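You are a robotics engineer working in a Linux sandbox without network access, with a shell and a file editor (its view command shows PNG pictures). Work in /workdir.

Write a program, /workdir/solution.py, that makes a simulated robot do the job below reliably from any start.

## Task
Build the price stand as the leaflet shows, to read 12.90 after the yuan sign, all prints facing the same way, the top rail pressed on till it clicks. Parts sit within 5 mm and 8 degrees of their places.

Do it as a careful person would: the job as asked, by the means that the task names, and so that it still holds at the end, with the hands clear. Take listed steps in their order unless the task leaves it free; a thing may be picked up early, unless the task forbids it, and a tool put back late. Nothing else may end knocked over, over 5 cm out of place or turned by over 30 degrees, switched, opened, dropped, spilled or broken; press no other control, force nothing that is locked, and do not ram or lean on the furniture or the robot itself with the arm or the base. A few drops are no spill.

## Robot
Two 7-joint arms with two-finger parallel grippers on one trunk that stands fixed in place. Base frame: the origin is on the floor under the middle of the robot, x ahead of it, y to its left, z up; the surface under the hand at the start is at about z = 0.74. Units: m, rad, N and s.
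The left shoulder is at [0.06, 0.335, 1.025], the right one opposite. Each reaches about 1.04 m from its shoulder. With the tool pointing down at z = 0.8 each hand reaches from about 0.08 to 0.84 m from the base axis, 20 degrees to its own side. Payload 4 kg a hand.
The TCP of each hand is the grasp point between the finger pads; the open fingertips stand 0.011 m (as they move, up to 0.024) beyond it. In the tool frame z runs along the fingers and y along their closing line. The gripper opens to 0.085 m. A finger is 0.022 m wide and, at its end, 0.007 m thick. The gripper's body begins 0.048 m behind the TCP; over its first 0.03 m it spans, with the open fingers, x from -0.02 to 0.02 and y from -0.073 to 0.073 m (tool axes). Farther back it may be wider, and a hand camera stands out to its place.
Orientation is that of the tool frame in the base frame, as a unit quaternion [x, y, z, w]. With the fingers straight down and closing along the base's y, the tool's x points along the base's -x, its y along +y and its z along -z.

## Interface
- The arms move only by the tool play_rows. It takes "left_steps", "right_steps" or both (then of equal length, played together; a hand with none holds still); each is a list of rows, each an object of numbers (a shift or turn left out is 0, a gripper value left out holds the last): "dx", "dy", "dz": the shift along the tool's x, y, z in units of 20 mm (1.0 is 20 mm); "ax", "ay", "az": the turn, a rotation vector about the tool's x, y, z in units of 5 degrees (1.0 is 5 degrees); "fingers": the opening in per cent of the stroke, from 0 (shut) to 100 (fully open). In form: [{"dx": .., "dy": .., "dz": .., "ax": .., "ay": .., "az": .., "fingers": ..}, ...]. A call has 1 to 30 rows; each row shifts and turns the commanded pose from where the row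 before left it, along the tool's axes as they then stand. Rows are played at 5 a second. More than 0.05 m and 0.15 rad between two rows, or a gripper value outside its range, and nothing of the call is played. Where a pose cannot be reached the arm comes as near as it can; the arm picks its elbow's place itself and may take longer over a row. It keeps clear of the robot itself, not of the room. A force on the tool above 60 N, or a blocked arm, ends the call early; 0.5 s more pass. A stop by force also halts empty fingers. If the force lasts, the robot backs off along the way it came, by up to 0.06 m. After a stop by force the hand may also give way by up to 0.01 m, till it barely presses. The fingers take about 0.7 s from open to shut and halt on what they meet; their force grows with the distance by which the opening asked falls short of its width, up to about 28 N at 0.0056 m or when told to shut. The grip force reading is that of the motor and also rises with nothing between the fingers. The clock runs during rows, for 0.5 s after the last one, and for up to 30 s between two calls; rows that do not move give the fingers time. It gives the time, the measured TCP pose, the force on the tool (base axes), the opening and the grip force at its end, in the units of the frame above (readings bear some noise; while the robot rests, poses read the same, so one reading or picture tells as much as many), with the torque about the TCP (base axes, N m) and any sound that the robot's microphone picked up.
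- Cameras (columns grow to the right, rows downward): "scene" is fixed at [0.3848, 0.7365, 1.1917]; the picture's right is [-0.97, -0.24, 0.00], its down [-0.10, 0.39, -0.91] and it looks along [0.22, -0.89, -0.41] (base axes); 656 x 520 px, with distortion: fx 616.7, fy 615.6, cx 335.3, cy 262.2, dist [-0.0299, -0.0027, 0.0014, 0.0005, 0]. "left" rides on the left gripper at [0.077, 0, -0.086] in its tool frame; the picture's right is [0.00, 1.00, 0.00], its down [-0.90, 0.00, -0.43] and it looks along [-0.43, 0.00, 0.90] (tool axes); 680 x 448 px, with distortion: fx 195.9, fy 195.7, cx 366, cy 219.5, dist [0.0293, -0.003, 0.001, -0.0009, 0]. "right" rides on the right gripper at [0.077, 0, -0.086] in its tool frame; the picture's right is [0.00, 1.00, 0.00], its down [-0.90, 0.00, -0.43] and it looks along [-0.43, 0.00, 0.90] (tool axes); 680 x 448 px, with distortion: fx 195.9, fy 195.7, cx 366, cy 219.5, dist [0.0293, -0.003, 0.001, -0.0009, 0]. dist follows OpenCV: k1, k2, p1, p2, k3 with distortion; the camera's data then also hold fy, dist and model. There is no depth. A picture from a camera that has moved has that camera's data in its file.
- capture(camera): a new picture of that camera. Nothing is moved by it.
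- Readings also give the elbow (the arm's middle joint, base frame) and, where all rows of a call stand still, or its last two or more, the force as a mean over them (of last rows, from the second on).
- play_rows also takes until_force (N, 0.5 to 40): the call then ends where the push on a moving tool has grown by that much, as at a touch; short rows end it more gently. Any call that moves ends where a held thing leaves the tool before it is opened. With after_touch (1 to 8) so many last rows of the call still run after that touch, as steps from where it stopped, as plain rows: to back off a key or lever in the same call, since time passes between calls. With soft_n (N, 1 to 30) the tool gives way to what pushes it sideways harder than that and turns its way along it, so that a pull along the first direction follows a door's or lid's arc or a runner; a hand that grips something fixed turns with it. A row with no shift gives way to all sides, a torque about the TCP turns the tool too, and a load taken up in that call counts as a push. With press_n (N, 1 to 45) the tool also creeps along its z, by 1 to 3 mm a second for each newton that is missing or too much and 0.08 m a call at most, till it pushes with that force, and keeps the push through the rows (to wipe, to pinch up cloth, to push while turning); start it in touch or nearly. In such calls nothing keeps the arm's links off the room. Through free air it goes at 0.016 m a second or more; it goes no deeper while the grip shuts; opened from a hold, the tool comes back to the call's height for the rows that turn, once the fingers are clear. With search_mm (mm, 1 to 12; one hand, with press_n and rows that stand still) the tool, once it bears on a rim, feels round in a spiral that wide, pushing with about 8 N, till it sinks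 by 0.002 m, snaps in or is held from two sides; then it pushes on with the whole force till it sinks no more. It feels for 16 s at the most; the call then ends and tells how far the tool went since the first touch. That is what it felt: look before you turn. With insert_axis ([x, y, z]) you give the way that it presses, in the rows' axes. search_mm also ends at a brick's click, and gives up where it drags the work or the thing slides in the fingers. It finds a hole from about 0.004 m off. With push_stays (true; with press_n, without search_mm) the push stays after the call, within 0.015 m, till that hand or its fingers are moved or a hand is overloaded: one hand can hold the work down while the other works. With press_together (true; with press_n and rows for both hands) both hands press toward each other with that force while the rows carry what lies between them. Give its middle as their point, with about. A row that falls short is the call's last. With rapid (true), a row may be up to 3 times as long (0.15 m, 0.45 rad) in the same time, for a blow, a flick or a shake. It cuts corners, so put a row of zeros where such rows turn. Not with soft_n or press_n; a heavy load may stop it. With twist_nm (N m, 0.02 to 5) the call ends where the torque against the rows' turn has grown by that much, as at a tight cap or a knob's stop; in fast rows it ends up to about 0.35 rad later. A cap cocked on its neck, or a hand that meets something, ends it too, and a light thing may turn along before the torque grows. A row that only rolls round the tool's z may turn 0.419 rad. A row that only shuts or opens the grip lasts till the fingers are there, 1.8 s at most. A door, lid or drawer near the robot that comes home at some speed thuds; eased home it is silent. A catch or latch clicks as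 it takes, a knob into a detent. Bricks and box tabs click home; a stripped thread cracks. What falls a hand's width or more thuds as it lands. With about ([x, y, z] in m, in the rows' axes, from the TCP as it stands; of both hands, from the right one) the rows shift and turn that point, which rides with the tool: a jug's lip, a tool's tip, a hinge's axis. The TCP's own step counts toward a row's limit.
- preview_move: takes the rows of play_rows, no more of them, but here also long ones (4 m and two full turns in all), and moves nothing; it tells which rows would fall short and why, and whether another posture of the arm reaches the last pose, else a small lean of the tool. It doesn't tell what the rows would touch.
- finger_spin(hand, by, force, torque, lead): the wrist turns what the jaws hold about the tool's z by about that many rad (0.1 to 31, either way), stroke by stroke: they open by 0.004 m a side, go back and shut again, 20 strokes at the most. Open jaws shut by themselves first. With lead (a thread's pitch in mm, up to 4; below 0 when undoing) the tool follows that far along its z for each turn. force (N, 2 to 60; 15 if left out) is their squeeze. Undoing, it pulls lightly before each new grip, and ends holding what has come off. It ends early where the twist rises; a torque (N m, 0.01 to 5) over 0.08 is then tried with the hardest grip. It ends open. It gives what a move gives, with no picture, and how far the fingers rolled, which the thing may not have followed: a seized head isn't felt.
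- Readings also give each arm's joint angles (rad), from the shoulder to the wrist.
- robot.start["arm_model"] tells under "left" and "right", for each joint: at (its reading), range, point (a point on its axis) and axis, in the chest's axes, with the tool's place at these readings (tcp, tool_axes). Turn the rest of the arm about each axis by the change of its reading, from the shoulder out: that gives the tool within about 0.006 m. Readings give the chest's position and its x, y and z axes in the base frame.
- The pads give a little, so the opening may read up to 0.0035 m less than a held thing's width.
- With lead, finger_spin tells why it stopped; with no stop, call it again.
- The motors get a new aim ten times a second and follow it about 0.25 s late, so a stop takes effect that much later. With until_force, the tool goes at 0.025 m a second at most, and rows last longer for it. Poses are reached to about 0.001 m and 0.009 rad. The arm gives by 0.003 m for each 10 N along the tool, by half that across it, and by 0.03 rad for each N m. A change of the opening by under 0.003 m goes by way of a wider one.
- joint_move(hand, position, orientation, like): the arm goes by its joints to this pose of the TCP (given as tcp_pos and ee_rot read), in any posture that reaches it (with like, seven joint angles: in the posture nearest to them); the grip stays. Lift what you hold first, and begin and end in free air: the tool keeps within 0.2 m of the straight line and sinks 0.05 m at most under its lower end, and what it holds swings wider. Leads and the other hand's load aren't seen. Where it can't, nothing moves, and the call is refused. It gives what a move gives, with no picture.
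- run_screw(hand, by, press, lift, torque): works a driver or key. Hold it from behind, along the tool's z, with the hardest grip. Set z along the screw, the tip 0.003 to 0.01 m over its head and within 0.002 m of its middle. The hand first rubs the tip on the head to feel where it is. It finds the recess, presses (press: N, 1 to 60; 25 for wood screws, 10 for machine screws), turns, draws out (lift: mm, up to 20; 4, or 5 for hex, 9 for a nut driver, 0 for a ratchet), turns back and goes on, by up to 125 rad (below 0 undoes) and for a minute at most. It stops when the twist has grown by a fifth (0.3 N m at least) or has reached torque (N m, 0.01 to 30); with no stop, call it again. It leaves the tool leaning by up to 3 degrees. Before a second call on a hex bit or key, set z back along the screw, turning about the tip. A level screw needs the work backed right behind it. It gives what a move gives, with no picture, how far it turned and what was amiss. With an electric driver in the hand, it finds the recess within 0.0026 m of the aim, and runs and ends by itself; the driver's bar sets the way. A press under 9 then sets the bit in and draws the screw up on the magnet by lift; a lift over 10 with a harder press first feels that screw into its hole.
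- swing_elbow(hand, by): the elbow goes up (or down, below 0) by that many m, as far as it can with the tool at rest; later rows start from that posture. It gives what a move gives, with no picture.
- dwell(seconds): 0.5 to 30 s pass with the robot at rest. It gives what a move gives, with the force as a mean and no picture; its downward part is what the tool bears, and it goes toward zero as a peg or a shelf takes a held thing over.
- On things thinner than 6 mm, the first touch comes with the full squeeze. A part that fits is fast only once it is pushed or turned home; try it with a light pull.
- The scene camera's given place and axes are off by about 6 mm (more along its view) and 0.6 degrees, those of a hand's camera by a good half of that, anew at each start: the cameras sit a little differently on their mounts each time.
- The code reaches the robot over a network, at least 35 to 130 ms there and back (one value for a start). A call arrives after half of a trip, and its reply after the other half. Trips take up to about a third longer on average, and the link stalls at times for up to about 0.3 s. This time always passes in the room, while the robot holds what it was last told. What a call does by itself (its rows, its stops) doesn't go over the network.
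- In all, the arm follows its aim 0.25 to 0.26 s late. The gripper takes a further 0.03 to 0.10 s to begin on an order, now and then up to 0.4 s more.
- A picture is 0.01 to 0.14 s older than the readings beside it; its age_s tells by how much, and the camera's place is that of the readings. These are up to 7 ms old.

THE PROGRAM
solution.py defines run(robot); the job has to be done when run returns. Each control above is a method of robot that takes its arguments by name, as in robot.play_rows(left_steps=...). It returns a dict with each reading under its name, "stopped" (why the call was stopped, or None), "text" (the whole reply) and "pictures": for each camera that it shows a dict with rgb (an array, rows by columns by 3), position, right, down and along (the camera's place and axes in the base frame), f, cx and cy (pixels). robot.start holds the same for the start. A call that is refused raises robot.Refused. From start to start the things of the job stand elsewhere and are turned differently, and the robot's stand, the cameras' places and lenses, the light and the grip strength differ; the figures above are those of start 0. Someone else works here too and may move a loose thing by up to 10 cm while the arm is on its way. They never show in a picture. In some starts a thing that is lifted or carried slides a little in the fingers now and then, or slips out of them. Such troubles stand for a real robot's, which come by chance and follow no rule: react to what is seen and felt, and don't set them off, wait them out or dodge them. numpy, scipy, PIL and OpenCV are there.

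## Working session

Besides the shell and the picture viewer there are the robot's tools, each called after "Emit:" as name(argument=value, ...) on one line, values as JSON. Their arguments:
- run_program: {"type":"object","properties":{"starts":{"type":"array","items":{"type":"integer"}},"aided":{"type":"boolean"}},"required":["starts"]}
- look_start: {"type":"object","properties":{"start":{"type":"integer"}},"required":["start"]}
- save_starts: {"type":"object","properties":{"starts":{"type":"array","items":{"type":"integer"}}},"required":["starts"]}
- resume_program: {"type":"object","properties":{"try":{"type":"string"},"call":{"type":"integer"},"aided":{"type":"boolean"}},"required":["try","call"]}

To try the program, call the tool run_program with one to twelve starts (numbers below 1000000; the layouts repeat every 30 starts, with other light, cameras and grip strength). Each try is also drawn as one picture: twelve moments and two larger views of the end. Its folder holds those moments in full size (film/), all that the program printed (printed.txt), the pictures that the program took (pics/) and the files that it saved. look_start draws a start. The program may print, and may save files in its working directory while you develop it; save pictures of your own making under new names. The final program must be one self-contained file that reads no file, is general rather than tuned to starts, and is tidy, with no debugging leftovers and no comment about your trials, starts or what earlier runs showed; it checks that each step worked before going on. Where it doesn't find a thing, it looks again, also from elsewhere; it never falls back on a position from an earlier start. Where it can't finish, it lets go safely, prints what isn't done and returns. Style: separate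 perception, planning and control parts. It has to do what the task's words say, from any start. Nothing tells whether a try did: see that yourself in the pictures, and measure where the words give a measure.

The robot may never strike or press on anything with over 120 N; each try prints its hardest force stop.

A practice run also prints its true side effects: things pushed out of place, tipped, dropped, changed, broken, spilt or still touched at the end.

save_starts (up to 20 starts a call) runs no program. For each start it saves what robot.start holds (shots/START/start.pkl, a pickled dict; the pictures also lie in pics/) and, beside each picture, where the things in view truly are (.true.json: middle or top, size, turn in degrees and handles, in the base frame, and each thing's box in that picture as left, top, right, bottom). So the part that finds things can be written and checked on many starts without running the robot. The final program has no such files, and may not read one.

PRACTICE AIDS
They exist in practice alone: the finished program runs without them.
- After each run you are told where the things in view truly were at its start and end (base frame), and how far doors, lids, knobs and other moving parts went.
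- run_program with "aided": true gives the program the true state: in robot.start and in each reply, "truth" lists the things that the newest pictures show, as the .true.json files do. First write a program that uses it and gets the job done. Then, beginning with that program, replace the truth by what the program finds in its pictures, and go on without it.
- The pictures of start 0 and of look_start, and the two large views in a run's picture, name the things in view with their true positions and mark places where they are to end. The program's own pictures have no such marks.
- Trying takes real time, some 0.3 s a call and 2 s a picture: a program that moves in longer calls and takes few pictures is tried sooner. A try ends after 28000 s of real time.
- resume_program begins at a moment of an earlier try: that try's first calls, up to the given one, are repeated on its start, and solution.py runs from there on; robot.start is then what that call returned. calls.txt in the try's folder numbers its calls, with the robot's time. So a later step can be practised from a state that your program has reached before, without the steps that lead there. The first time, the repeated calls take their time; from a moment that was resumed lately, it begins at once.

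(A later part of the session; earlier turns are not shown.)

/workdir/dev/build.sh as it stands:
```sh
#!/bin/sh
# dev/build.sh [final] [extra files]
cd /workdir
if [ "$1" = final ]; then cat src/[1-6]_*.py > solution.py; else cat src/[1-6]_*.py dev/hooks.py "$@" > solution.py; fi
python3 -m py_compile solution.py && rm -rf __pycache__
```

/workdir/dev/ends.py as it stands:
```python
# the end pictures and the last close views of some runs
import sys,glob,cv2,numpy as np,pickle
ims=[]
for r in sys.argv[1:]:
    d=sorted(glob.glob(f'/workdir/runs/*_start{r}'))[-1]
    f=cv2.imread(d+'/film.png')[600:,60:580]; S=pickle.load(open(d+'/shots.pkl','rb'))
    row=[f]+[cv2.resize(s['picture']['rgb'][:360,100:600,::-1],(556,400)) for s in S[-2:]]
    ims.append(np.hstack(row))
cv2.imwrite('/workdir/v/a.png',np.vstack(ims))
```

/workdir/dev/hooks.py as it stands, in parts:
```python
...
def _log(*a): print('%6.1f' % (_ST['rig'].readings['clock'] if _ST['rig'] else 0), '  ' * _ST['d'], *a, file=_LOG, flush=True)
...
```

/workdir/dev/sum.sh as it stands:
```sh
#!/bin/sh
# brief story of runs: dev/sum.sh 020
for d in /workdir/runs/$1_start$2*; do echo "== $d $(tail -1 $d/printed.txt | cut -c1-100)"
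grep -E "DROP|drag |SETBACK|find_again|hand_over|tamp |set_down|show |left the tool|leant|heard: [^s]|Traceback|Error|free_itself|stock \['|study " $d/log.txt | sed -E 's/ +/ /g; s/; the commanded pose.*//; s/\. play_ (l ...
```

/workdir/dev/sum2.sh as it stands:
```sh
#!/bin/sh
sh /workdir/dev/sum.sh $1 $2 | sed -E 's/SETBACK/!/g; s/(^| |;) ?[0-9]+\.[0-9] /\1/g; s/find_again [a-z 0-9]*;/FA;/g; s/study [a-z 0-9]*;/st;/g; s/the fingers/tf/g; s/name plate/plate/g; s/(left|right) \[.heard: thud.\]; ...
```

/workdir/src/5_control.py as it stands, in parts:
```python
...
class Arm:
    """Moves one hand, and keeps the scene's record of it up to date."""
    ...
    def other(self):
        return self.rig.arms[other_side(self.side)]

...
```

View /workdir/v/a.png

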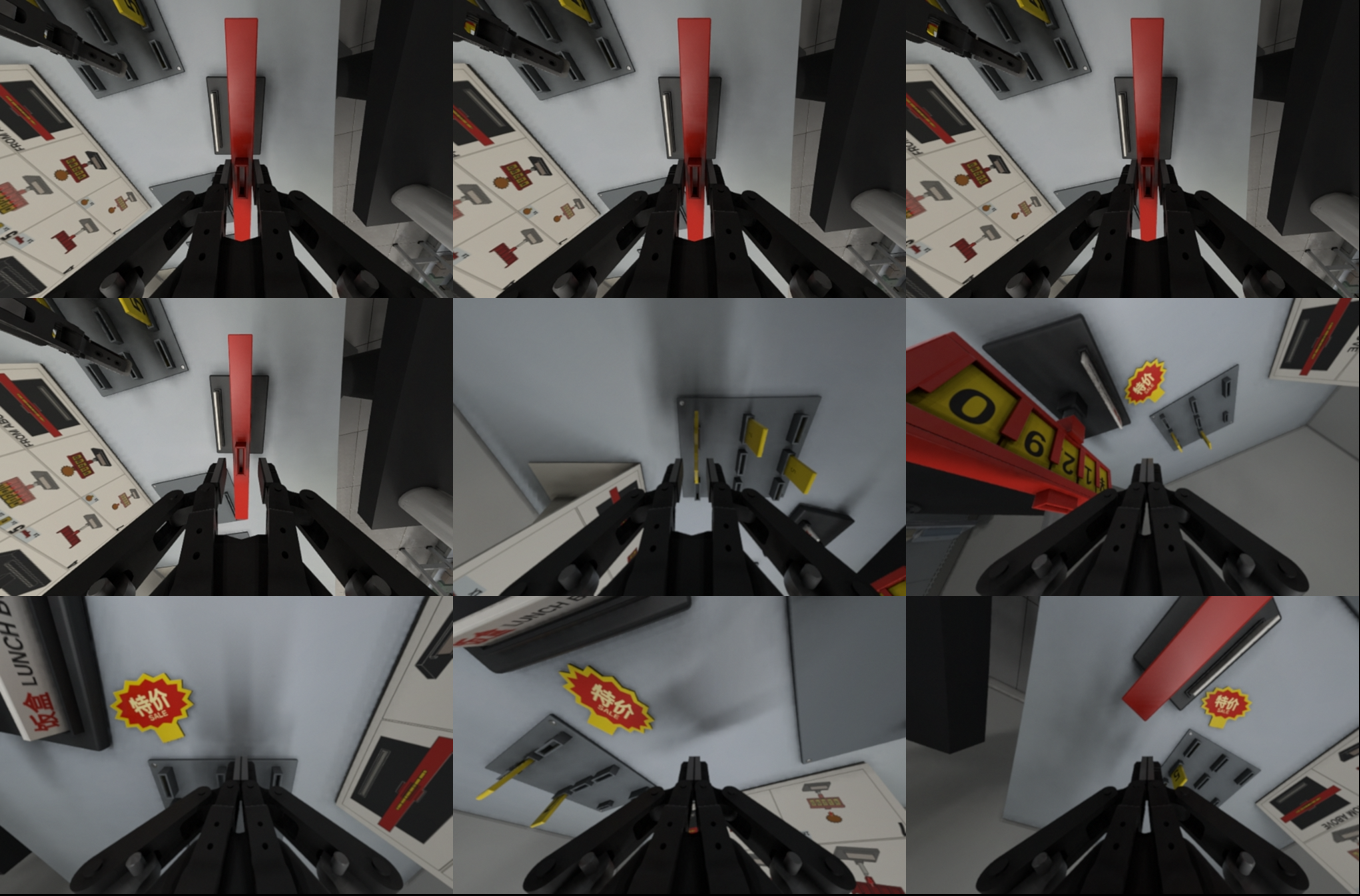

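Emit:
run_program(starts=[486,492,493,494,495,496,497,498,499,500,501,502])

```text
start 486: the program ran to its end; ended at 487 s after 325 calls; force stops 0; side effects: none; picture: runs/036_start486/film.png
truly, at the start (base frame, m): price stand foot middle [0.499, -0.036, 0.766], turned 75.0 degrees; square pole middle [0.605, 0.12, 0.788], turned -90.0 degrees; figure cassette middle [0.79, 0.21, 0.796], turned -90.0 degrees; yuan sign tile middle [0.6, -0.31, 0.777], turned -90.0 degrees; figure one tile middle [0.75, -0.19, 0.777], turned -90.0 degrees; figure two tile middle [0.675, -0.25, 0.777], turned -90.0 degrees; figure nine tile middle [0.6, -0.19, 0.777], turned -90.0 degrees; figure nought tile middle [0.675, -0.19, 0.777], turned -90.0 degrees; sale star middle [0.751, -0.295, 0.784], turned -90.0 degrees; name plate middle [0.605, 0.24, 0.764], turned -90.0 degrees; top rail middle [0.507, 0.303, 0.752], turned -83.0 degrees; figure five tile middle [0.6, -0.25, 0.777], turned -90.0 degrees; figure seven tile middle [0.675, -0.31, 0.777], turned -90.0 degrees; cup price ticket middle [0.695, 0.41, 0.767], turned -180.0 degrees; shelf divider middle [0.715, 0.455, 0.791], turned 0.0 degrees
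truly, at the end (base frame, m): price stand foot middle [0.499, -0.036, 0.766], turned 75.0 degrees; square pole middle [0.488, -0.033, 0.8], turned -105.0 degrees; figure cassette middle [0.488, -0.033, 0.864], turned 75.0 degrees; yuan sign tile middle [0.468, -0.11, 0.882], turned 75.0 degrees; figure one tile middle [0.478, -0.072, 0.882], turned 75.0 degrees; figure two tile middle [0.488, -0.033, 0.882], turned 75.0 degrees; figure nine tile middle [0.498, 0.005, 0.882], turned 75.0 degrees; figure nought tile middle [0.508, 0.044, 0.882], turned 75.0 degrees; sale star middle [0.488, -0.034, 0.956], turned 75.0 degrees; name plate middle [0.54, -0.048, 0.776], turned 75.0 degrees; top rail middle [0.488, -0.033, 0.918], turned 75.0 degrees; figure five tile middle [0.6, -0.25, 0.777], turned -90.0 degrees; figure seven tile middle [0.675, -0.31, 0.777], turned -90.0 degrees; green paper cup middle [0.605, 0.577, 0.765], turned -105.0 degrees; cup price ticket middle [0.695, 0.41, 0.767], turned -180.0 degrees; shelf divider middle [0.715, 0.455, 0.791], turned 0.0 degrees
The price stand is built.

start 492: the program ran to its end; ended at 634 s after 386 calls; force stops 0; side effects: none; picture: runs/036_start492/film.png
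truly, at the start (base frame, m): price stand foot middle [0.43, -0.141, 0.766], turned 123.0 degrees; square pole middle [0.555, 0.07, 0.788], turned -90.0 degrees; figure cassette middle [0.74, 0.16, 0.796], turned -90.0 degrees; yuan sign tile middle [0.55, -0.36, 0.777], turned -90.0 degrees; figure one tile middle [0.7, -0.24, 0.777], turned -90.0 degrees; figure two tile middle [0.625, -0.3, 0.777], turned -90.0 degrees; figure nine tile middle [0.55, -0.24, 0.777], turned -90.0 degrees; figure nought tile middle [0.625, -0.24, 0.777], turned -90.0 degrees; sale star middle [0.701, -0.345, 0.784], turned -90.0 degrees; name plate middle [0.555, 0.19, 0.764], turned -90.0 degrees; top rail middle [0.868, 0.252, 0.752], turned -79.0 degrees; figure five tile middle [0.55, -0.3, 0.777], turned -90.0 degrees; figure seven tile middle [0.625, -0.36, 0.777], turned -90.0 degrees; cup price ticket middle [0.645, 0.36, 0.767], turned -180.0 degrees; shelf divider middle [0.665, 0.405, 0.791], turned 0.0 degrees; shelf divider middle [0.665, 0.45, 0.791], turned 0.0 degrees
truly, at the end (base frame, m): price stand foot middle [0.464, -0.075, 0.766], turned 123.0 degrees; square pole middle [0.454, -0.081, 0.8], turned -147.0 degrees; figure cassette middle [0.454, -0.081, 0.864], turned 123.0 degrees; yuan sign tile middle [0.497, -0.148, 0.882], turned 123.0 degrees; figure one tile middle [0.475, -0.114, 0.882], turned 123.0 degrees; figure two tile middle [0.454, -0.081, 0.882], turned 123.0 degrees; figure nine tile middle [0.433, -0.047, 0.882], turned 123.0 degrees; figure nought tile middle [0.411, -0.013, 0.882], turned 123.0 degrees; sale star middle [0.453, -0.081, 0.956], turned 122.0 degrees; name plate middle [0.5, -0.051, 0.776], turned 123.0 degrees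; top rail middle [0.454, -0.081, 0.918], turned 122.0 degrees; figure five tile middle [0.55, -0.3, 0.777], turned -90.0 degrees; green paper cup middle [0.555, 0.527, 0.765], turned -105.0 degrees; figure seven tile middle [0.625, -0.36, 0.777], turned -90.0 degrees; cup price ticket middle [0.645, 0.36, 0.767], turned -180.0 degrees; shelf divider middle [0.665, 0.405, 0.791], turned 0.0 degrees
The price stand is built.

start 493: the program ran to its end; ended at 482 s after 336 calls; force stops 0; side effects: none; picture: runs/036_start493/film.png
truly, at the start (base frame, m): price stand foot middle [0.524, 0.03, 0.766], turned -102.0 degrees; square pole middle [0.555, 0.17, 0.788], turned -90.0 degrees; figure cassette middle [0.74, 0.26, 0.796], turned -90.0 degrees; yuan sign tile middle [0.55, -0.26, 0.777], turned -90.0 degrees; figure one tile middle [0.7, -0.14, 0.777], turned -90.0 degrees; figure two tile middle [0.625, -0.2, 0.777], turned -90.0 degrees; figure nine tile middle [0.55, -0.14, 0.777], turned -90.0 degrees; figure nought tile middle [0.625, -0.14, 0.777], turned -90.0 degrees; sale star middle [0.701, -0.245, 0.784], turned -90.0 degrees; name plate middle [0.555, 0.29, 0.764], turned -90.0 degrees; top rail middle [0.652, 0.04, 0.755], turned -77.0 degrees; figure five tile middle [0.55, -0.2, 0.777], turned -90.0 degrees; figure seven tile middle [0.625, -0.26, 0.777], turned -90.0 degrees; cup price ticket middle [0.645, 0.46, 0.767], turned -180.0 degrees; shelf divider middle [0.665, 0.505, 0.791], turned 0.0 degrees
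truly, at the end (base frame, m): price stand foot middle [0.441, 0.02, 0.766], turned -102.0 degrees; square pole middle [0.452, 0.018, 0.8], turned -102.0 degrees; figure cassette middle [0.452, 0.018, 0.864], turned -103.0 degrees; yuan sign tile middle [0.47, 0.096, 0.882], turned -103.0 degrees; figure one tile middle [0.461, 0.057, 0.882], turned -103.0 degrees; figure two tile middle [0.452, 0.018, 0.882], turned -103.0 degrees; figure nine tile middle [0.444, -0.021, 0.882], turned -102.0 degrees; figure nought tile middle [0.435, -0.06, 0.882], turned -102.0 degrees; sale star middle [0.453, 0.018, 0.956], turned -102.0 degrees; name plate middle [0.399, 0.029, 0.776], turned -102.0 degrees; top rail middle [0.452, 0.018, 0.918], turned -102.0 degrees; figure five tile middle [0.55, -0.2, 0.777], turned -90.0 degrees; figure seven tile middle [0.625, -0.26, 0.777], turned -90.0 degrees; cup price ticket middle [0.645, 0.46, 0.767], turned -180.0 degrees; shelf divider middle [0.665, 0.505, 0.791], turned 0.0 degrees; green paper cup middle [0.555, 0.627, 0.765], turned -105.0 degrees
The price stand is built.

start 494: the program ran to its end; ended at 520 s after 328 calls; force stops 0; side effects: none; picture: runs/036_start494/film.png
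truly, at the start (base frame, m): price stand foot middle [0.549, -0.03, 0.766], turned -138.0 degrees; square pole middle [0.605, 0.12, 0.788], turned -90.0 degrees; figure cassette middle [0.79, 0.21, 0.796], turned -90.0 degrees; yuan sign tile middle [0.6, -0.31, 0.777], turned -90.0 degrees; figure one tile middle [0.75, -0.19, 0.777], turned -90.0 degrees; figure two tile middle [0.675, -0.25, 0.777], turned -90.0 degrees; figure nine tile middle [0.6, -0.19, 0.777], turned -90.0 degrees; figure nought tile middle [0.675, -0.19, 0.777], turned -90.0 degrees; sale star middle [0.751, -0.295, 0.784], turned -90.0 degrees; name plate middle [0.605, 0.24, 0.764], turned -90.0 degrees; top rail middle [0.717, -0.032, 0.752], turned -71.0 degrees; figure five tile middle [0.6, -0.25, 0.777], turned -90.0 degrees; figure seven tile middle [0.675, -0.31, 0.777], turned -90.0 degrees
truly, at the end (base frame, m): price stand foot middle [0.482, -0.016, 0.766], turned -144.0 degrees; square pole middle [0.489, -0.026, 0.8], turned -144.0 degrees; figure cassette middle [0.489, -0.026, 0.864], turned -144.0 degrees; yuan sign tile middle [0.554, 0.021, 0.882], turned -144.0 degrees; figure one tile middle [0.522, -0.002, 0.882], turned -144.0 degrees; figure two tile middle [0.49, -0.025, 0.882], turned -144.0 degrees; figure nine tile middle [0.457, -0.049, 0.882], turned -144.0 degrees; figure nought tile middle [0.425, -0.072, 0.882], turned -144.0 degrees; sale star middle [0.49, -0.027, 0.956], turned -143.0 degrees; name plate middle [0.457, 0.018, 0.776], turned -144.0 degrees; top rail middle [0.489, -0.026, 0.918], turned -144.0 degrees; figure five tile middle [0.6, -0.25, 0.777], turned -90.0 degrees; figure seven tile middle [0.675, -0.31, 0.777], turned -90.0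 degrees; green paper cup middle [0.605, 0.577, 0.765], turned -105.0 degrees; cup price ticket middle [0.695, 0.41, 0.767], turned -180.0 degrees; shelf divider middle [0.715, 0.455, 0.791], turned 0.0 degrees
The price stand is built.

start 495: the program ran to its end; ended at 661 s after 411 calls; force stops 0; side effects: none; picture: runs/036_start495/film.png
truly, at the start (base frame, m): price stand foot middle [0.581, -0.031, 0.766], turned -23.0 degrees; square pole middle [0.605, 0.12, 0.788], turned -90.0 degrees; figure cassette middle [0.79, 0.21, 0.796], turned -90.0 degrees; yuan sign tile middle [0.6, -0.31, 0.777], turned -90.0 degrees; figure one tile middle [0.75, -0.19, 0.777], turned -90.0 degrees; figure two tile middle [0.675, -0.25, 0.777], turned -90.0 degrees; figure nine tile middle [0.6, -0.19, 0.777], turned -90.0 degrees; figure nought tile middle [0.675, -0.19, 0.777], turned -90.0 degrees; sale star middle [0.751, -0.295, 0.784], turned -90.0 degrees; name plate middle [0.605, 0.24, 0.764], turned -90.0 degrees; top rail middle [0.711, 0.273, 0.758], turned -108.0 degrees; figure five tile middle [0.6, -0.25, 0.777], turned -90.0 degrees; figure seven tile middle [0.675, -0.31, 0.777], turned -90.0 degrees
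truly, at the end (base frame, m): price stand foot middle [0.474, -0.037, 0.766], turned -22.0 degrees; square pole middle [0.478, -0.026, 0.8], turned -112.0 degrees; figure cassette middle [0.478, -0.026, 0.864], turned -22.0 degrees; yuan sign tile middle [0.404, 0.003, 0.882], turned -22.0 degrees; figure one tile middle [0.441, -0.012, 0.882], turned -22.0 degrees; figure two tile middle [0.478, -0.026, 0.882], turned -22.0 degrees; figure nine tile middle [0.515, -0.04, 0.882], turned -22.0 degrees; figure nought tile middle [0.552, -0.055, 0.882], turned -22.0 degrees; sale star middle [0.478, -0.026, 0.956], turned -21.0 degrees; name plate middle [0.458, -0.077, 0.776], turned -22.0 degrees; top rail middle [0.478, -0.026, 0.918], turned 159.0 degrees; figure five tile middle [0.6, -0.25, 0.777], turned -90.0 degrees; figure seven tile middle [0.675, -0.31, 0.777], turned -90.0 degrees; green paper cup middle [0.605, 0.577, 0.765], turned -105.0 degrees; cup price ticket middle [0.695, 0.41, 0.767], turned -180.0 degrees; shelf divider middle [0.715, 0.455, 0.791], turned 0.0 degrees
The price stand is built.

start 496: the program ran to its end; ended at 531 s after 358 calls; force stops 0; side effects: none; picture: runs/036_start496/film.png
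truly, at the start (base frame, m): price stand foot middle [0.588, 0.022, 0.766], turned -4.0 degrees; square pole middle [0.555, 0.17, 0.788], turned -90.0 degrees; figure cassette middle [0.74, 0.26, 0.796], turned -90.0 degrees; yuan sign tile middle [0.55, -0.26, 0.777], turned -90.0 degrees; figure one tile middle [0.7, -0.14, 0.777], turned -90.0 degrees; figure two tile middle [0.625, -0.2, 0.777], turned -90.0 degrees; figure nine tile middle [0.55, -0.14, 0.777], turned -90.0 degrees; figure nought tile middle [0.625, -0.14, 0.777], turned -90.0 degrees; sale star middle [0.701, -0.245, 0.784], turned -90.0 degrees; name plate middle [0.555, 0.29, 0.764], turned -90.0 degrees; top rail middle [0.645, 0.26, 0.758], turned -90.0 degrees; figure five tile middle [0.55, -0.2, 0.777], turned -90.0 degrees; figure seven tile middle [0.625, -0.26, 0.777], turned -90.0 degrees; cup price ticket middle [0.645, 0.46, 0.767], turned -180.0 degrees; shelf divider middle [0.665, 0.505, 0.791], turned 0.0 degrees; shelf divider middle [0.665, 0.55, 0.791], turned 0.0 degrees
truly, at the end (base frame, m): price stand foot middle [0.453, 0.011, 0.766], turned -7.0 degrees; square pole middle [0.455, 0.023, 0.8], turned -98.0 degrees; figure cassette middle [0.455, 0.023, 0.864], turned -8.0 degrees; yuan sign tile middle [0.376, 0.034, 0.882], turned -8.0 degrees; figure one tile middle [0.415, 0.029, 0.882], turned -8.0 degrees; figure two tile middle [0.455, 0.023, 0.882], turned -8.0 degrees; figure nine tile middle [0.494, 0.017, 0.882], turned -8.0 degrees; sale star middle [0.455, 0.021, 0.956], turned -9.0 degrees; name plate middle [0.447, -0.032, 0.776], turned -8.0 degrees; top rail middle [0.455, 0.023, 0.918], turned 172.0 degrees; figure five tile middle [0.55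, -0.2, 0.777], turned -90.0 degrees; figure seven tile middle [0.625, -0.26, 0.777], turned -90.0 degrees; cup price ticket middle [0.645, 0.46, 0.767], turned -180.0 degrees; shelf divider middle [0.665, 0.505, 0.791], turned 0.0 degrees; green paper cup middle [0.555, 0.627, 0.765], turned -105.0 degrees; shelf divider middle [0.665, 0.55, 0.791], turned 0.0 degrees
The price stand is built.

start 497: the program ran to its end; ended at 610 s after 379 calls; force stops 0; side effects: none; picture: runs/036_start497/film.png
truly, at the start (base frame, m): price stand foot middle [0.667, 0.002, 0.766], turned -43.0 degrees; square pole middle [0.605, 0.17, 0.788], turned -90.0 degrees; figure cassette middle [0.79, 0.26, 0.796], turned -90.0 degrees; yuan sign tile middle [0.6, -0.26, 0.777], turned -90.0 degrees; figure one tile middle [0.75, -0.14, 0.777], turned -90.0 degrees; figure two tile middle [0.675, -0.2, 0.777], turned -90.0 degrees; figure nine tile middle [0.6, -0.14, 0.777], turned -90.0 degrees; figure nought tile middle [0.675, -0.14, 0.777], turned -90.0 degrees; sale star middle [0.751, -0.245, 0.784], turned -90.0 degrees; name plate middle [0.605, 0.29, 0.764], turned -90.0 degrees; top rail middle [0.708, 0.279, 0.758], turned -108.0 degrees; figure five tile middle [0.6, -0.2, 0.777], turned -90.0 degrees; figure seven tile middle [0.675, -0.26, 0.777], turned -90.0 degrees; cup price ticket middle [0.695, 0.46, 0.767], turned -180.0 degrees; shelf divider middle [0.715, 0.505, 0.791], turned 0.0 degrees
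truly, at the end (base frame, m): price stand foot middle [0.446, 0.019, 0.766], turned -47.0 degrees; figure cassette middle [0.455, 0.027, 0.864], turned -47.0 degrees; sale star middle [0.456, 0.028, 0.956], turned -47.0 degrees; name plate middle [0.415, -0.01, 0.776], turned -47.0 degrees; top rail middle [0.455, 0.027, 0.918], turned 133.0 degrees; figure five tile middle [0.6, -0.2, 0.777], turned -90.0 degrees; figure seven tile middle [0.675, -0.26, 0.777], turned -90.0 degrees; cup price ticket middle [0.695, 0.46, 0.767], turned -180.0 degrees; shelf divider middle [0.715, 0.505, 0.791], turned 0.0 degrees; shelf divider middle [0.715, 0.55, 0.791], turned 0.0 degrees
The price stand is built.

start 498: the program ran to its end; ended at 494 s after 330 calls; force stops 0; side effects: none; picture: runs/036_start498/film.png
truly, at the start (base frame, m): price stand foot middle [0.523, 0.008, 0.766], turned 163.0 degrees; square pole middle [0.555, 0.17, 0.788], turned -90.0 degrees; figure cassette middle [0.74, 0.26, 0.796], turned -90.0 degrees; yuan sign tile middle [0.55, -0.26, 0.777], turned -90.0 degrees; figure one tile middle [0.7, -0.14, 0.777], turned -90.0 degrees; figure two tile middle [0.625, -0.2, 0.777], turned -90.0 degrees; figure nine tile middle [0.55, -0.14, 0.777], turned -90.0 degrees; figure nought tile middle [0.625, -0.14, 0.777], turned -90.0 degrees; sale star middle [0.701, -0.245, 0.784], turned -90.0 degrees; name plate middle [0.555, 0.29, 0.764], turned -90.0 degrees; top rail middle [0.684, 0.3, 0.758], turned -93.0 degrees; figure five tile middle [0.55, -0.2, 0.777], turned -90.0 degrees; figure seven tile middle [0.625, -0.26, 0.777], turned -90.0 degrees; price stand leaflet middle [0.892, -0.05, 0.873],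 turned -94.0 degrees
truly, at the end (base frame, m): price stand foot middle [0.457, 0.028, 0.766], turned 162.0 degrees; square pole middle [0.453, 0.017, 0.8], turned -109.0 degrees; figure cassette middle [0.453, 0.016, 0.864], turned 161.0 degrees; yuan sign tile middle [0.528, -0.01, 0.882], turned 160.0 degrees; figure one tile middle [0.49, 0.004, 0.882], turned 161.0 degrees; figure two tile middle [0.453, 0.017, 0.882], turned 161.0 degrees; figure nine tile middle [0.415, 0.03, 0.882], turned 161.0 degrees; figure nought tile middle [0.378, 0.043, 0.882], turned 161.0 degrees; sale star middle [0.453, 0.015, 0.956], turned 161.0 degrees; name plate middle [0.47, 0.068, 0.776], turned 162.0 degrees; top rail middle [0.453, 0.016, 0.918], turned 161.0 degrees; figure five tile middle [0.55, -0.2, 0.777], turned -90.0 degrees; figure seven tile middle [0.625, -0.26, 0.777], turned -90.0 degrees; cup price ticket middle [0.645, 0.46, 0.767], turned -180.0 degrees; shelf divider middle [0.665, 0.505, 0.791], turned 0.0 degrees; shelf divider middle [0.665, 0.55, 0.791], turned 0.0 degrees
The price stand is built.

start 499: the program ran to its end; ended at 472 s after 301 calls; force stops 0; side effects: none; picture: runs/036_start499/film.png
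truly, at the start (base frame, m): price stand foot middle [0.561, -0.034, 0.766], turned -113.0 degrees; square pole middle [0.555, 0.12, 0.788], turned -90.0 degrees; figure cassette middle [0.74, 0.21, 0.796], turned -90.0 degrees; yuan sign tile middle [0.55, -0.31, 0.777], turned -90.0 degrees; figure one tile middle [0.7, -0.19, 0.777], turned -90.0 degrees; figure two tile middle [0.625, -0.25, 0.777], turned -90.0 degrees; figure nine tile middle [0.55, -0.19, 0.777], turned -90.0 degrees; figure nought tile middle [0.625, -0.19, 0.777], turned -90.0 degrees; sale star middle [0.701, -0.295, 0.784], turned -90.0 degrees; name plate middle [0.555, 0.24, 0.764], turned -90.0 degrees; top rail middle [0.663, 0.24, 0.758], turned 105.0 degrees; cup price ticket middle [0.645, 0.41, 0.767], turned -180.0 degrees; figure five tile middle [0.55, -0.25, 0.777], turned -90.0 degrees; shelf divider middle [0.665, 0.455, 0.791], turned 0.0 degrees; shelf divider middle [0.665, 0.5, 0.791], turned 0.0 degrees; figure seven tile middle [0.625, -0.31, 0.777], turned -90.0 degrees
truly, at the end (base frame, m): price stand foot middle [0.447, -0.023, 0.766], turned -114.0 degrees; square pole middle [0.457, -0.028, 0.8], turned -114.0 degrees; figure cassette middle [0.457, -0.028, 0.864], turned -114.0 degrees; yuan sign tile middle [0.49, 0.045, 0.882], turned -114.0 degrees; figure one tile middle [0.473, 0.009, 0.882], turned -114.0 degrees; figure two tile middle [0.458, -0.027, 0.882], turned -114.0 degrees; figure nine tile middle [0.442, -0.064, 0.882], turned -114.0 degrees; figure nought tile middle [0.425, -0.1, 0.882], turned -114.0 degrees; sale star middle [0.457, -0.028, 0.956], turned -113.0 degrees; name plate middle [0.407, -0.006, 0.776], turned -114.0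 degrees; top rail middle [0.457, -0.028, 0.918], turned -114.0 degrees; figure five tile middle [0.55, -0.25, 0.777], turned -90.0 degrees; figure seven tile middle [0.625, -0.31, 0.777], turned -90.0 degrees; cup price ticket middle [0.645, 0.41, 0.767], turned -180.0 degrees; green paper cup middle [0.555, 0.577, 0.765], turned -105.0 degrees; shelf divider middle [0.665, 0.455, 0.791], turned 0.0 degrees
The price stand is built.

start 500: the program ran to its end; ended at 523 s after 343 calls; force stops 0; side effects: none; picture: runs/036_start500/film.png
truly, at the start (base frame, m): price stand foot middle [0.497, 0.021, 0.766], turned 146.0 degrees; square pole middle [0.555, 0.17, 0.788], turned -90.0 degrees; figure cassette middle [0.74, 0.26, 0.796], turned -90.0 degrees; yuan sign tile middle [0.55, -0.26, 0.777], turned -90.0 degrees; figure one tile middle [0.7, -0.14, 0.777], turned -90.0 degrees; figure two tile middle [0.625, -0.2, 0.777], turned -90.0 degrees; figure nine tile middle [0.55, -0.14, 0.777], turned -90.0 degrees; figure nought tile middle [0.625, -0.14, 0.777], turned -90.0 degrees; sale star middle [0.701, -0.245, 0.784], turned -90.0 degrees; name plate middle [0.555, 0.29, 0.764], turned -90.0 degrees; top rail middle [0.379, 0.284, 0.752], turned -59.0 degrees; figure five tile middle [0.55, -0.2, 0.777], turned -90.0 degrees; figure seven tile middle [0.625, -0.26, 0.777], turned -90.0 degrees
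truly, at the end (base frame, m): price stand foot middle [0.465, 0.026, 0.766], turned 144.0 degrees; square pole middle [0.458, 0.016, 0.8], turned -126.0 degrees; figure cassette middle [0.458, 0.016, 0.864], turned 143.0 degrees; yuan sign tile middle [0.522, -0.031, 0.882], turned 143.0 degrees; figure one tile middle [0.49, -0.008, 0.882], turned 143.0 degrees; figure two tile middle [0.458, 0.016, 0.882], turned 144.0 degrees; figure nine tile middle [0.426, 0.04, 0.882], turned 143.0 degrees; figure nought tile middle [0.394, 0.065, 0.882], turned 143.0 degrees; sale star middle [0.459, 0.018, 0.956], turned 143.0 degrees; name plate middle [0.49, 0.061, 0.776], turned 144.0 degrees; top rail middle [0.458, 0.016, 0.918], turned -37.0 degrees; figure five tile middle [0.55, -0.2, 0.777], turned -90.0 degrees; figure seven tile middle [0.625, -0.26, 0.777], turned -90.0 degrees; cup price ticket middle [0.645, 0.46, 0.767], turned -180.0 degrees; shelf divider middle [0.665, 0.505, 0.791], turned 0.0 degrees; green paper cup middle [0.555, 0.627, 0.765], turned -105.0 degrees
The price stand is built.

start 501: the program ran to its end; ended at 527 s after 358 calls; force stops 0; side effects: none; picture: runs/036_start501/film.png
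truly, at the start (base frame, m): price stand foot middle [0.689, -0.03, 0.766], turned -105.0 degrees; square pole middle [0.555, 0.12, 0.788], turned -90.0 degrees; figure cassette middle [0.74, 0.21, 0.796], turned -90.0 degrees; yuan sign tile middle [0.55, -0.31, 0.777], turned -90.0 degrees; figure one tile middle [0.7, -0.19, 0.777], turned -90.0 degrees; figure two tile middle [0.625, -0.25, 0.777], turned -90.0 degrees; figure nine tile middle [0.55, -0.19, 0.777], turned -90.0 degrees; figure nought tile middle [0.625, -0.19, 0.777], turned -90.0 degrees; sale star middle [0.701, -0.295, 0.784], turned -90.0 degrees; name plate middle [0.555, 0.24, 0.764], turned -90.0 degrees; top rail middle [0.643, 0.256, 0.758], turned -91.0 degrees; figure five tile middle [0.55, -0.25, 0.777], turned -90.0 degrees; figure seven tile middle [0.625, -0.31, 0.777], turned -90.0 degrees; cup price ticket middle [0.645, 0.41, 0.767], turned -180.0 degrees
truly, at the end (base frame, m): price stand foot middle [0.442, -0.026, 0.766], turned -106.0 degrees; square pole middle [0.454, -0.029, 0.8], turned -105.0 degrees; figure cassette middle [0.454, -0.029, 0.864], turned -105.0 degrees; yuan sign tile middle [0.474, 0.047, 0.882], turned -105.0 degrees; figure one tile middle [0.464, 0.009, 0.882], turned -105.0 degrees; figure two tile middle [0.453, -0.029, 0.882], turned -105.0 degrees; figure nine tile middle [0.443, -0.067, 0.882], turned -106.0 degrees; figure nought tile middle [0.433, -0.106, 0.882], turned -106.0 degrees; sale star middle [0.454, -0.029, 0.956], turned -105.0 degrees; name plate middle [0.401, -0.014, 0.776], turned -106.0 degrees; top rail middle [0.454, -0.029, 0.918], turned -105.0 degrees; figure five tile middle [0.55, -0.25, 0.777], turned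 -90.0 degrees; figure seven tile middle [0.625, -0.31, 0.777], turned -90.0 degrees; cup price ticket middle [0.645, 0.41, 0.767], turned -180.0 degrees; green paper cup middle [0.555, 0.577, 0.765], turned -105.0 degrees; shelf divider middle [0.665, 0.455, 0.791], turned 0.0 degrees
The price stand is built.

start 502: the program ran to its end; ended at 460 s after 318 calls; force stops 0; side effects: none; picture: runs/036_start502/film.png
truly, at the start (base frame, m): price stand foot middle [0.467, 0.006, 0.766], turned -18.0 degrees; square pole middle [0.555, 0.17, 0.788], turned -90.0 degrees; figure cassette middle [0.74, 0.26, 0.796], turned -90.0 degrees; yuan sign tile middle [0.55, -0.26, 0.777], turned -90.0 degrees; figure one tile middle [0.7, -0.14, 0.777], turned -90.0 degrees; figure two tile middle [0.625, -0.2, 0.777], turned -90.0 degrees; figure nine tile middle [0.55, -0.14, 0.777], turned -90.0 degrees; figure nought tile middle [0.625, -0.14, 0.777], turned -90.0 degrees; sale star middle [0.701, -0.245, 0.784], turned -90.0 degrees; name plate middle [0.555, 0.29, 0.764], turned -90.0 degrees; top rail middle [0.627, 0.119, 0.757], turned 96.0 degrees; figure five tile middle [0.55, -0.2, 0.777], turned -90.0 degrees; figure seven tile middle [0.625, -0.26, 0.777], turned -90.0 degrees; cup price ticket middle [0.645, 0.46, 0.767], turned -180.0 degrees; shelf divider middle [0.665, 0.505, 0.791], turned 0.0 degrees; price stand leaflet middle [0.904, 0.018, 0.873], turned -93.0 degrees
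truly, at the end (base frame, m): price stand foot middle [0.467, 0.006, 0.766], turned -18.0 degrees; square pole middle [0.471, 0.018, 0.8], turned -108.0 degrees; figure cassette middle [0.471, 0.018, 0.864], turned -18.0 degrees; yuan sign tile middle [0.395, 0.043, 0.882], turned -18.0 degrees; figure one tile middle [0.432, 0.03, 0.882], turned -18.0 degrees; figure two tile middle [0.471, 0.017, 0.882], turned -18.0 degrees; figure nine tile middle [0.509, 0.005, 0.882], turned -18.0 degrees; figure nought tile middle [0.547, -0.008, 0.882], turned -18.0 degrees; sale star middle [0.47, 0.016, 0.956], turned -19.0 degrees; name plate middle [0.454, -0.034, 0.776], turned -17.0 degrees; top rail middle [0.471, 0.018, 0.918], turned 162.0 degrees; figure five tile middle [0.55, -0.2, 0.777], turned -90.0 degrees; figure seven tile middle [0.625, -0.26, 0.777], turned -90.0 degrees; cup price ticket middle [0.645, 0.46, 0.767], turned -180.0 degrees; shelf divider middle [0.665, 0.505, 0.791], turned 0.0 degrees; green paper cup middle [0.555, 0.627, 0.765], turned -105.0 degrees
The price stand is built.
```

```bash
cd /workdir && cp -r src /tmp/src_036; sh dev/sum2.sh 036 "" 900 | cut -c1-420
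```

```text
== 036_start486 The price stand is built.

== 036_start492 The price stand is built.
! the foot isn't where it was;FA;st;st;left ['heard: thud', 'stopped in row 11 (left hand): the held thing left the tool;!fell;FA;st;! the left hand finds no way;free_itself left;
== 036_start493 The price stand is built.
st;
== 036_start494 The price stand is built.
stock ['foot'];st;
== 036_start495 The price stand is built.
st;FA;right  the held thing left the tool;st;right ['heard: thud', 'stopped in row 12 (right hand): the held thing left the tool;!fell;FA;st;hand_over right;
== 036_start496 The price stand is built.
! the foot isn't where it was;FA;st;st;
== 036_start497 The price stand is built.
st;! the foot isn't where it was;FA;st;st;
== 036_start498 The price stand is built.
st;
== 036_start499 The price stand is built.
st;
== 036_start500 The price stand is built.
st;! the star has shifted in tf;
== 036_start501 The price stand is built.
st;
== 036_start502 The price stand is built.
```

```bash
cd /workdir && python3 dev/ends.py 496 497 && grep -n -B14 -A8 "finds no way" runs/036_start492/log.txt | cut -c1-200
```

```text
261- 508.4      go left [809. 237. 823.  -3. -10. 162.] j67 [70. 16.] ey 0.2687
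262- 508.4      confirm top rail [90] sup 0.89 moved (0.3 0.1 0.1|-0.1 -0.4 -0.1) 
263- 508.4      close_on left top rail grasp(left w38 o58 (0.0 -8.7 37.8|180.0 -25.0 90.0))
264- 510.2        . play_ left {'until_force': 8} [810.3 236.9 813.3] 0.0581 [0.2, -0.5, 0.1]  []
265- 513.0        . play_ left {'until_force': 5} [815.2 234.5 782.9] 0.0581 [0.1, 0.8, -0.9]  []
266- 514.3        . play_ left {} [815.2 234.6 784. ] 0.0377 [-0.1, 0.2, 0.7]  []
267- 515.8    insert  left
268- 515.8      NO WAY left [464. -77. 979. -13.  21.  33.]
269- 521.5      go right [ 360. -370. 1000.   -0.   -0.  -90.] j67 [65. 87.] ey -0.3889
270- 521.5      NO WAY left [464. -77. 979. -13.  21.  33.]
271- 527.9      . swing right {} [ 700.4 -380.4 1240.5] 0.0003 [-0.4, 0.5, -0.2] [0.1968, -0.3965, 1.4179] []
272- 527.9      go right [ 700. -380. 1240.  -15.  -42.  -20.] j67 [ 62. 138.] ey -0.3965
273- 527.9      NO WAY left [464. -77. 979. -13.  21.  33.]
274- 527.9      NO WAY left [ 448.  -87.  979.   14.  -21. -147.]
275: 527.9      SETBACK the left hand finds no way
276- 530.2    free_itself left
277- 530.2      NO WAY left [ 360.  370. 1000.    0.   -0.   90.]
278- 540.3    insert  left
279- 545.2      . swing left {} [463.2 -78.  981. ] 0.0377 [0.3, -0.8, -0.5] [0.3498, 0.2052, 1.3014] []
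280- 545.2      go left [464. -77. 979. -13.  21.  33.] j67 [ 89. 106.] ey 0.2052
281- 554.2      go right [ 359. -275.  933.   30.    0.  150.] j67 [55.  4.] ey -0.4032
282- 554.2      confirm foot [91, 92] sup 0.78 moved (0.5 -1.1 0.3|0.0 0.0 0.1) 
283- 554.2      confirm cassette [91, 92] sup 0.75 moved (0.3 -0.1 -1.0|-0.2 0.2 -0.2) 
```

View /workdir/v/a.png

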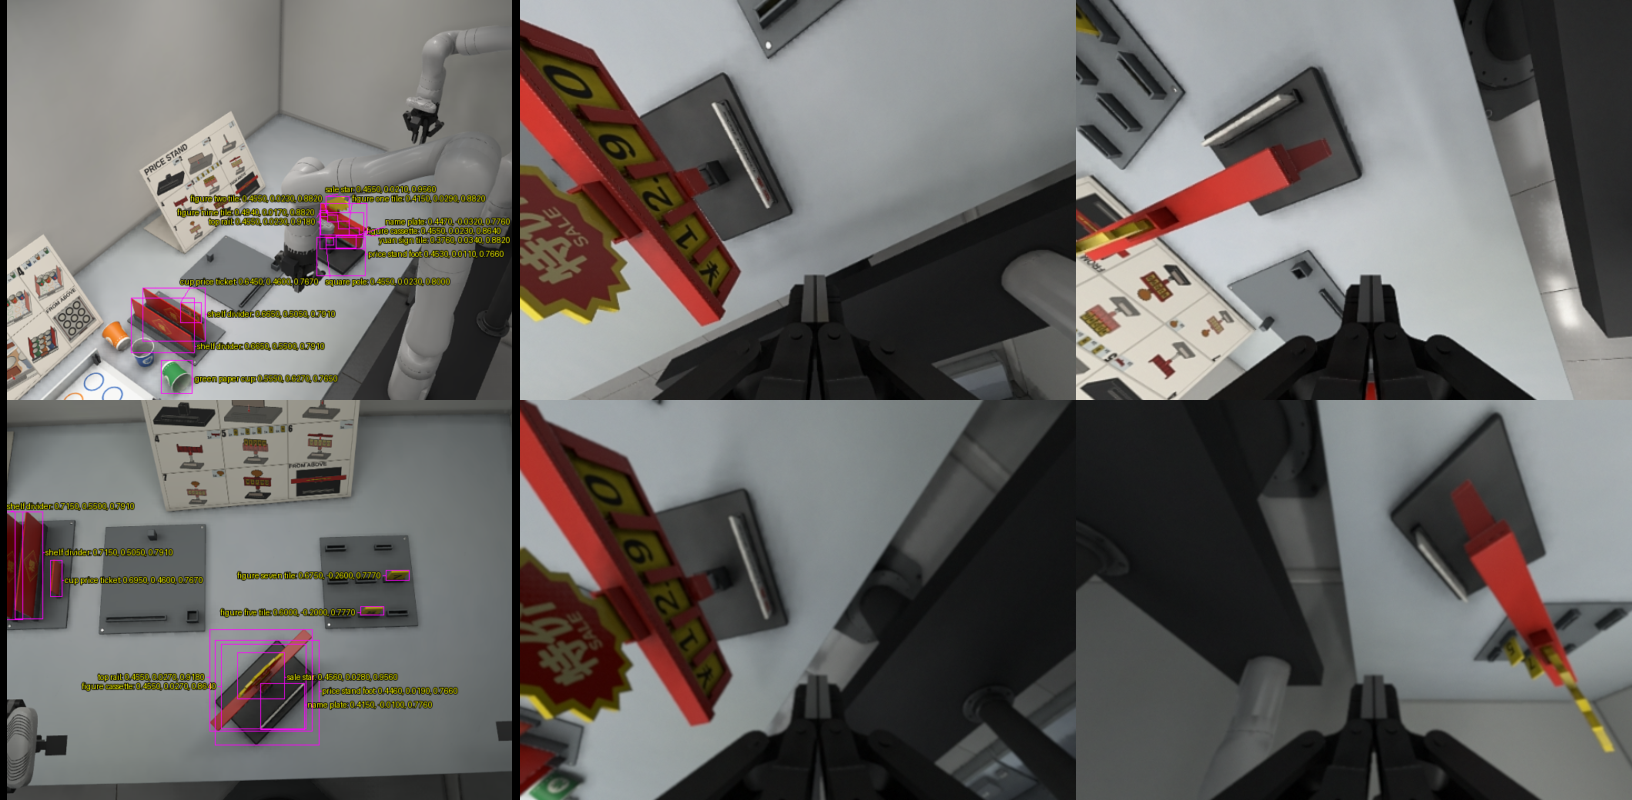

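```bash
cd /workdir && cat dev/drop.py | cut -c1-220 | head -40
```

```text
# ---------------- development only: lets go of parts in transit, to exercise the recovery ----------------
_DROPS = {n: 1 for n in SEATS}; _D = {'rng': None, 'on': False}
_lu = Builder.line_up
def _lu2(self, arm):
    if _D['rng'] is None: _D['rng'] = np.random.default_rng(int(abs(self.rig.robot.start['left_wrist_force'][0]) * 10 + self.rig.robot.start['pictures']['left']['rgb'][::7, ::7].sum()))
    if 'picked' not in _D:
        _D['picked'] = [list(SEATS)[k] for k in _D['rng'].choice(10, 4, replace=False, p=np.array([3, 2, 2, 1.5, 1.5, 1.5, 1.5, 1.5, 2, 3]) / 19.5)]
        for n in SEATS: _DROPS[n] = int(n in _D['picked'])
    self.scout.watch_seat(arm.other, arm.hand.load); _D['on'] = arm if _DROPS[arm.hand.load] else False
    try: return _lu(self, arm)
    finally: _D['on'] = False
Builder.line_up = _lu2
_fo = Arm.follow
def _fo2(self, poses, *a, **k):
    if _D['on'] is self and len(poses) > 2:
        _D['on'] = False; n = self.hand.load; _DROPS[n] -= 1; cut = _D['rng'].integers(1, len(poses)); _log('DROP', n, cut, len(poses), _p(poses[cut]))
        _fo(self, poses[:cut], *a, **k)
        st = untwist(inv(self.pose) @ poses[cut]) / ROW_UNITS / 3; row = dict(zip(ROW_KEYS, st.tolist()))
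        w = self.hand.grip.width; self.hand.load = None; self.scene.forget(n); _D['miss'] = n if _D['rng'].random() < _FORCE_DRAG else None
        self.play([{**row, 'fingers': min(100, 100 * (w + .012) / STROKE)}, row, row]); self.set_fingers(0)
        raise Setback(f'the {n} left the fingers')
    return _fo(self, poses, *a, **k)
Arm.follow = _fo2

_FORCE_DRAG = 0.1
_fp = Builder.fit_part
def _fp2(self, name):
    if _D.get('miss') == name: _D['miss'] = None; self.misses[name] += [EYE] * 3
    return _fp(self, name)
Builder.fit_part = _fp2
```

```bash
cd /workdir && cat > dev/race.py <<'E'

# ---------------- development only: fakes the giver's loss at the moment the taker shuts ----------------
_sf = Arm.set_fingers; _rd = Arm.read; _RACE = {'side': None}
def _sf2(self, opening):
    if opening == 0 and self.other.hand.load: _RACE['side'] = self.other.side; _log('RACE', self.other.hand.load)
    try: return _sf(self, opening)
    finally: _RACE['side'] = None
def _rd2(self, what):
    return 0.0001 if what == 'gripper_width' and _RACE['side'] == self.side else _rd(self, what)
Arm.set_fingers = _sf2; Arm.read = _rd2
E
sed -i 's/^_FORCE_DRAG = .*/_FORCE_DRAG = 0.0/' dev/drop.py; sh dev/build.sh dev/drop.py dev/race.py && echo built
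```

```text
built
```

Emit:
run_program(starts=[488,499])

```text
start 488: the program ran to its end; ended at 1133 s after 666 calls; force stops 0; side effects: none; picture: runs/037_start488/film.png
truly, at the start (base frame, m): price stand foot middle [0.525, 0.021, 0.766], turned -74.0 degrees; square pole middle [0.605, 0.17, 0.788], turned -90.0 degrees; figure cassette middle [0.79, 0.26, 0.796], turned -90.0 degrees; yuan sign tile middle [0.6, -0.26, 0.777], turned -90.0 degrees; figure one tile middle [0.75, -0.14, 0.777], turned -90.0 degrees; figure two tile middle [0.675, -0.2, 0.777], turned -90.0 degrees; figure nine tile middle [0.6, -0.14, 0.777], turned -90.0 degrees; figure nought tile middle [0.675, -0.14, 0.777], turned -90.0 degrees; sale star middle [0.751, -0.245, 0.784], turned -90.0 degrees; name plate middle [0.605, 0.29, 0.764], turned -90.0 degrees; top rail middle [0.503, 0.34, 0.752], turned 82.0 degrees; figure five tile middle [0.6, -0.2, 0.777], turned -90.0 degrees; figure seven tile middle [0.675, -0.26, 0.777], turned -90.0 degrees; cup price ticket middle [0.695, 0.46, 0.767], turned -180.0 degrees; shelf divider middle [0.715, 0.505, 0.791], turned 0.0 degrees
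truly, at the end (base frame, m): price stand foot middle [0.468, 0.017, 0.766], turned -74.0 degrees; figure cassette middle [0.479, 0.02, 0.864], turned -74.0 degrees; sale star middle [0.48, 0.02, 0.956], turned -74.0 degrees; name plate middle [0.427, 0.005, 0.776], turned -74.0 degrees; top rail middle [0.479, 0.02, 0.918], turned -74.0 degrees; figure five tile middle [0.6, -0.2, 0.777], turned -90.0 degrees; figure seven tile middle [0.675, -0.26, 0.777], turned -90.0 degrees; cup price ticket middle [0.695, 0.46, 0.767], turned -180.0 degrees; green paper cup middle [0.605, 0.627, 0.765], turned -105.0 degrees; shelf divider middle [0.715, 0.505, 0.791], turned 0.0 degrees; shelf divider middle [0.715, 0.55, 0.791], turned 0.0 degrees
The price stand is built.

start 499: the program ran to its end; ended at 941 s after 572 calls; force stops 0; side effects: none; picture: runs/037_start499/film.png
truly, at the start (base frame, m): price stand foot middle [0.561, -0.034, 0.766], turned -113.0 degrees; square pole middle [0.555, 0.12, 0.788], turned -90.0 degrees; figure cassette middle [0.74, 0.21, 0.796], turned -90.0 degrees; yuan sign tile middle [0.55, -0.31, 0.777], turned -90.0 degrees; figure one tile middle [0.7, -0.19, 0.777], turned -90.0 degrees; figure two tile middle [0.625, -0.25, 0.777], turned -90.0 degrees; figure nine tile middle [0.55, -0.19, 0.777], turned -90.0 degrees; figure nought tile middle [0.625, -0.19, 0.777], turned -90.0 degrees; sale star middle [0.701, -0.295, 0.784], turned -90.0 degrees; name plate middle [0.555, 0.24, 0.764], turned -90.0 degrees; top rail middle [0.663, 0.24, 0.758], turned 105.0 degrees; cup price ticket middle [0.645, 0.41, 0.767], turned -180.0 degrees; figure five tile middle [0.55, -0.25, 0.777], turned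 -90.0 degrees; shelf divider middle [0.665, 0.455, 0.791], turned 0.0 degrees; shelf divider middle [0.665, 0.5, 0.791], turned 0.0 degrees; figure seven tile middle [0.625, -0.31, 0.777], turned -90.0 degrees
truly, at the end (base frame, m): price stand foot middle [0.449, -0.023, 0.766], turned -114.0 degrees; square pole middle [0.46, -0.028, 0.8], turned -114.0 degrees; figure cassette middle [0.46, -0.028, 0.864], turned -114.0 degrees; yuan sign tile middle [0.493, 0.045, 0.882], turned -114.0 degrees; figure one tile middle [0.477, 0.009, 0.882], turned -114.0 degrees; figure two tile middle [0.46, -0.027, 0.882], turned -114.0 degrees; figure nine tile middle [0.443, -0.063, 0.882], turned -114.0 degrees; figure nought tile middle [0.427, -0.1, 0.882], turned -114.0 degrees; sale star middle [0.46, -0.027, 0.956], turned -114.0 degrees; name plate middle [0.41, -0.005, 0.776], turned -114.0 degrees; top rail middle [0.46, -0.028, 0.918], turned 66.0 degrees; figure five tile middle [0.55, -0.25, 0.777], turned -90.0 degrees; figure seven tile middle [0.625, -0.31, 0.777], turned -90.0 degrees; cup price ticket middle [0.645, 0.41, 0.767], turned -180.0 degrees; green paper cup middle [0.555, 0.577, 0.765], turned -105.0 degrees; shelf divider middle [0.665, 0.455, 0.791], turned 0.0 degrees
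The price stand is built.
```

```bash
cd /workdir && sh dev/build.sh final; grep -h -A3 -E "RACE" runs/037_*/log.txt | cut -c1-170 | head -40; grep -h -E "DROP|SETBACK" runs/037_*/log.txt | cut -c1-120
```

```text
 378.9        RACE cassette
 380.2        . play_ right {} [620.3  80.9 868.8] 0.0035 [0.2, 0.7, 0.8]  []
 386.4      go left [ 360.  370. 1000.    0.   -0.   90.] j67 [64. 98.] ey 0.3392
 386.4    insert  right
--
 727.4        RACE top rail
 729.0        . play_ left {} [456.6 233.7 863.4] 0.0378 [0.2, -0.3, 0.5]  []
 737.8      go right [ 360. -370. 1000.   -0.   -0.  -90.] j67 [64. 98.] ey -0.3382
 737.8    insert  left
--
1076.9        RACE star
1078.2        . play_ left {} [618.8  21.4 887. ] 0.004 [0.3, 0.1, 0.9]  []
1088.4      go right [ 360. -370. 1000.   -0.   -0.  -90.] j67 [64. 97.] ey -0.3418
1088.4    insert  left
--
 384.7        RACE tile 2
 385.9        . play_ left {} [553.2 -70.3 884.7] 0.0051 [0.0, -0.5, 0.7]  []
 392.1      go right [ 360. -370. 1000.   -0.   -0.  -90.] j67 [64. 98.] ey -0.3416
 392.1    insert  left
--
 533.8        RACE tile 0
 534.9        . play_ left {} [551.9 -71.2 886. ] 0.0056 [-1.3, 0.4, 1.0]  []
 546.8      go right [ 360. -370. 1000.   -0.   -0.  -90.] j67 [64. 97.] ey -0.345
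 546.8    insert  left
--
 678.8        RACE top rail
 680.5        . play_ right {} [619.3  76.7 875.8] 0.0377 [0.1, -0.6, 0.1]  []
 689.1      go left [ 360.  370. 1000.    0.   -0.   90.] j67 [65. 97.] ey 0.3412
 689.1    insert  right
--
 883.8        RACE star
 884.8        . play_ right {} [621.1  75.9 876.1] 0.0039 [-0.1, 2.1, 2.6]  []
 896.6      go left [ 360.  370. 1000.    0.   -0.   90.] j67 [63. 96.] ey 0.3398
 896.6    insert  right
 126.2      DROP name plate 13 15 (422.9 14.1 830.6|-179.4 -0.2 -75.0)
 131.5      SETBACK the name plate left the fingers
 302.2      DROP cassette 7 12 (559.7 89.4 915.2|-179.8 -15.1 8.1)
 306.7      SETBACK the cassette left the fingers
 591.9      SETBACK the top rail isn't where it was
 627.4      DROP top rail 12 21 (441.7 169.9 952.3|179.5 -0.6 -16.8)
 633.0      SETBACK the top rail left the fingers
 792.0      DROP star 6 12 (591.9 -90.3 966.9|179.6 0.0 -80.4)
 795.9      SETBACK the star left the fingers
 841.0        SETBACK the fingers met something on the way to the star
 881.3        SETBACK the fingers didn't close on the star as they should
 959.6        SETBACK the fingers didn't close on the star as they should
1003.6        SETBACK the fingers didn't close on the star as they should
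 308.4      DROP tile 2 7 9 (480.3 -47.8 1000.2|179.9 0.8 70.2)
 313.3      SETBACK the tile 2 left the fingers
 467.4      DROP tile 0 1 8 (573.5 -164.3 898.8|179.4 0.1 90.8)
 470.6      SETBACK the tile 0 left the fingers
 595.3      DROP top rail 8 11 (490.1 12.4 965.2|-179.6 0.5 74.9)
 600.2      SETBACK the top rail left the fingers
 738.1      DROP star 7 12 (533.9 -107.6 978.5|-179.9 0.2 73.0)
 742.4      SETBACK the star left the fingers
```

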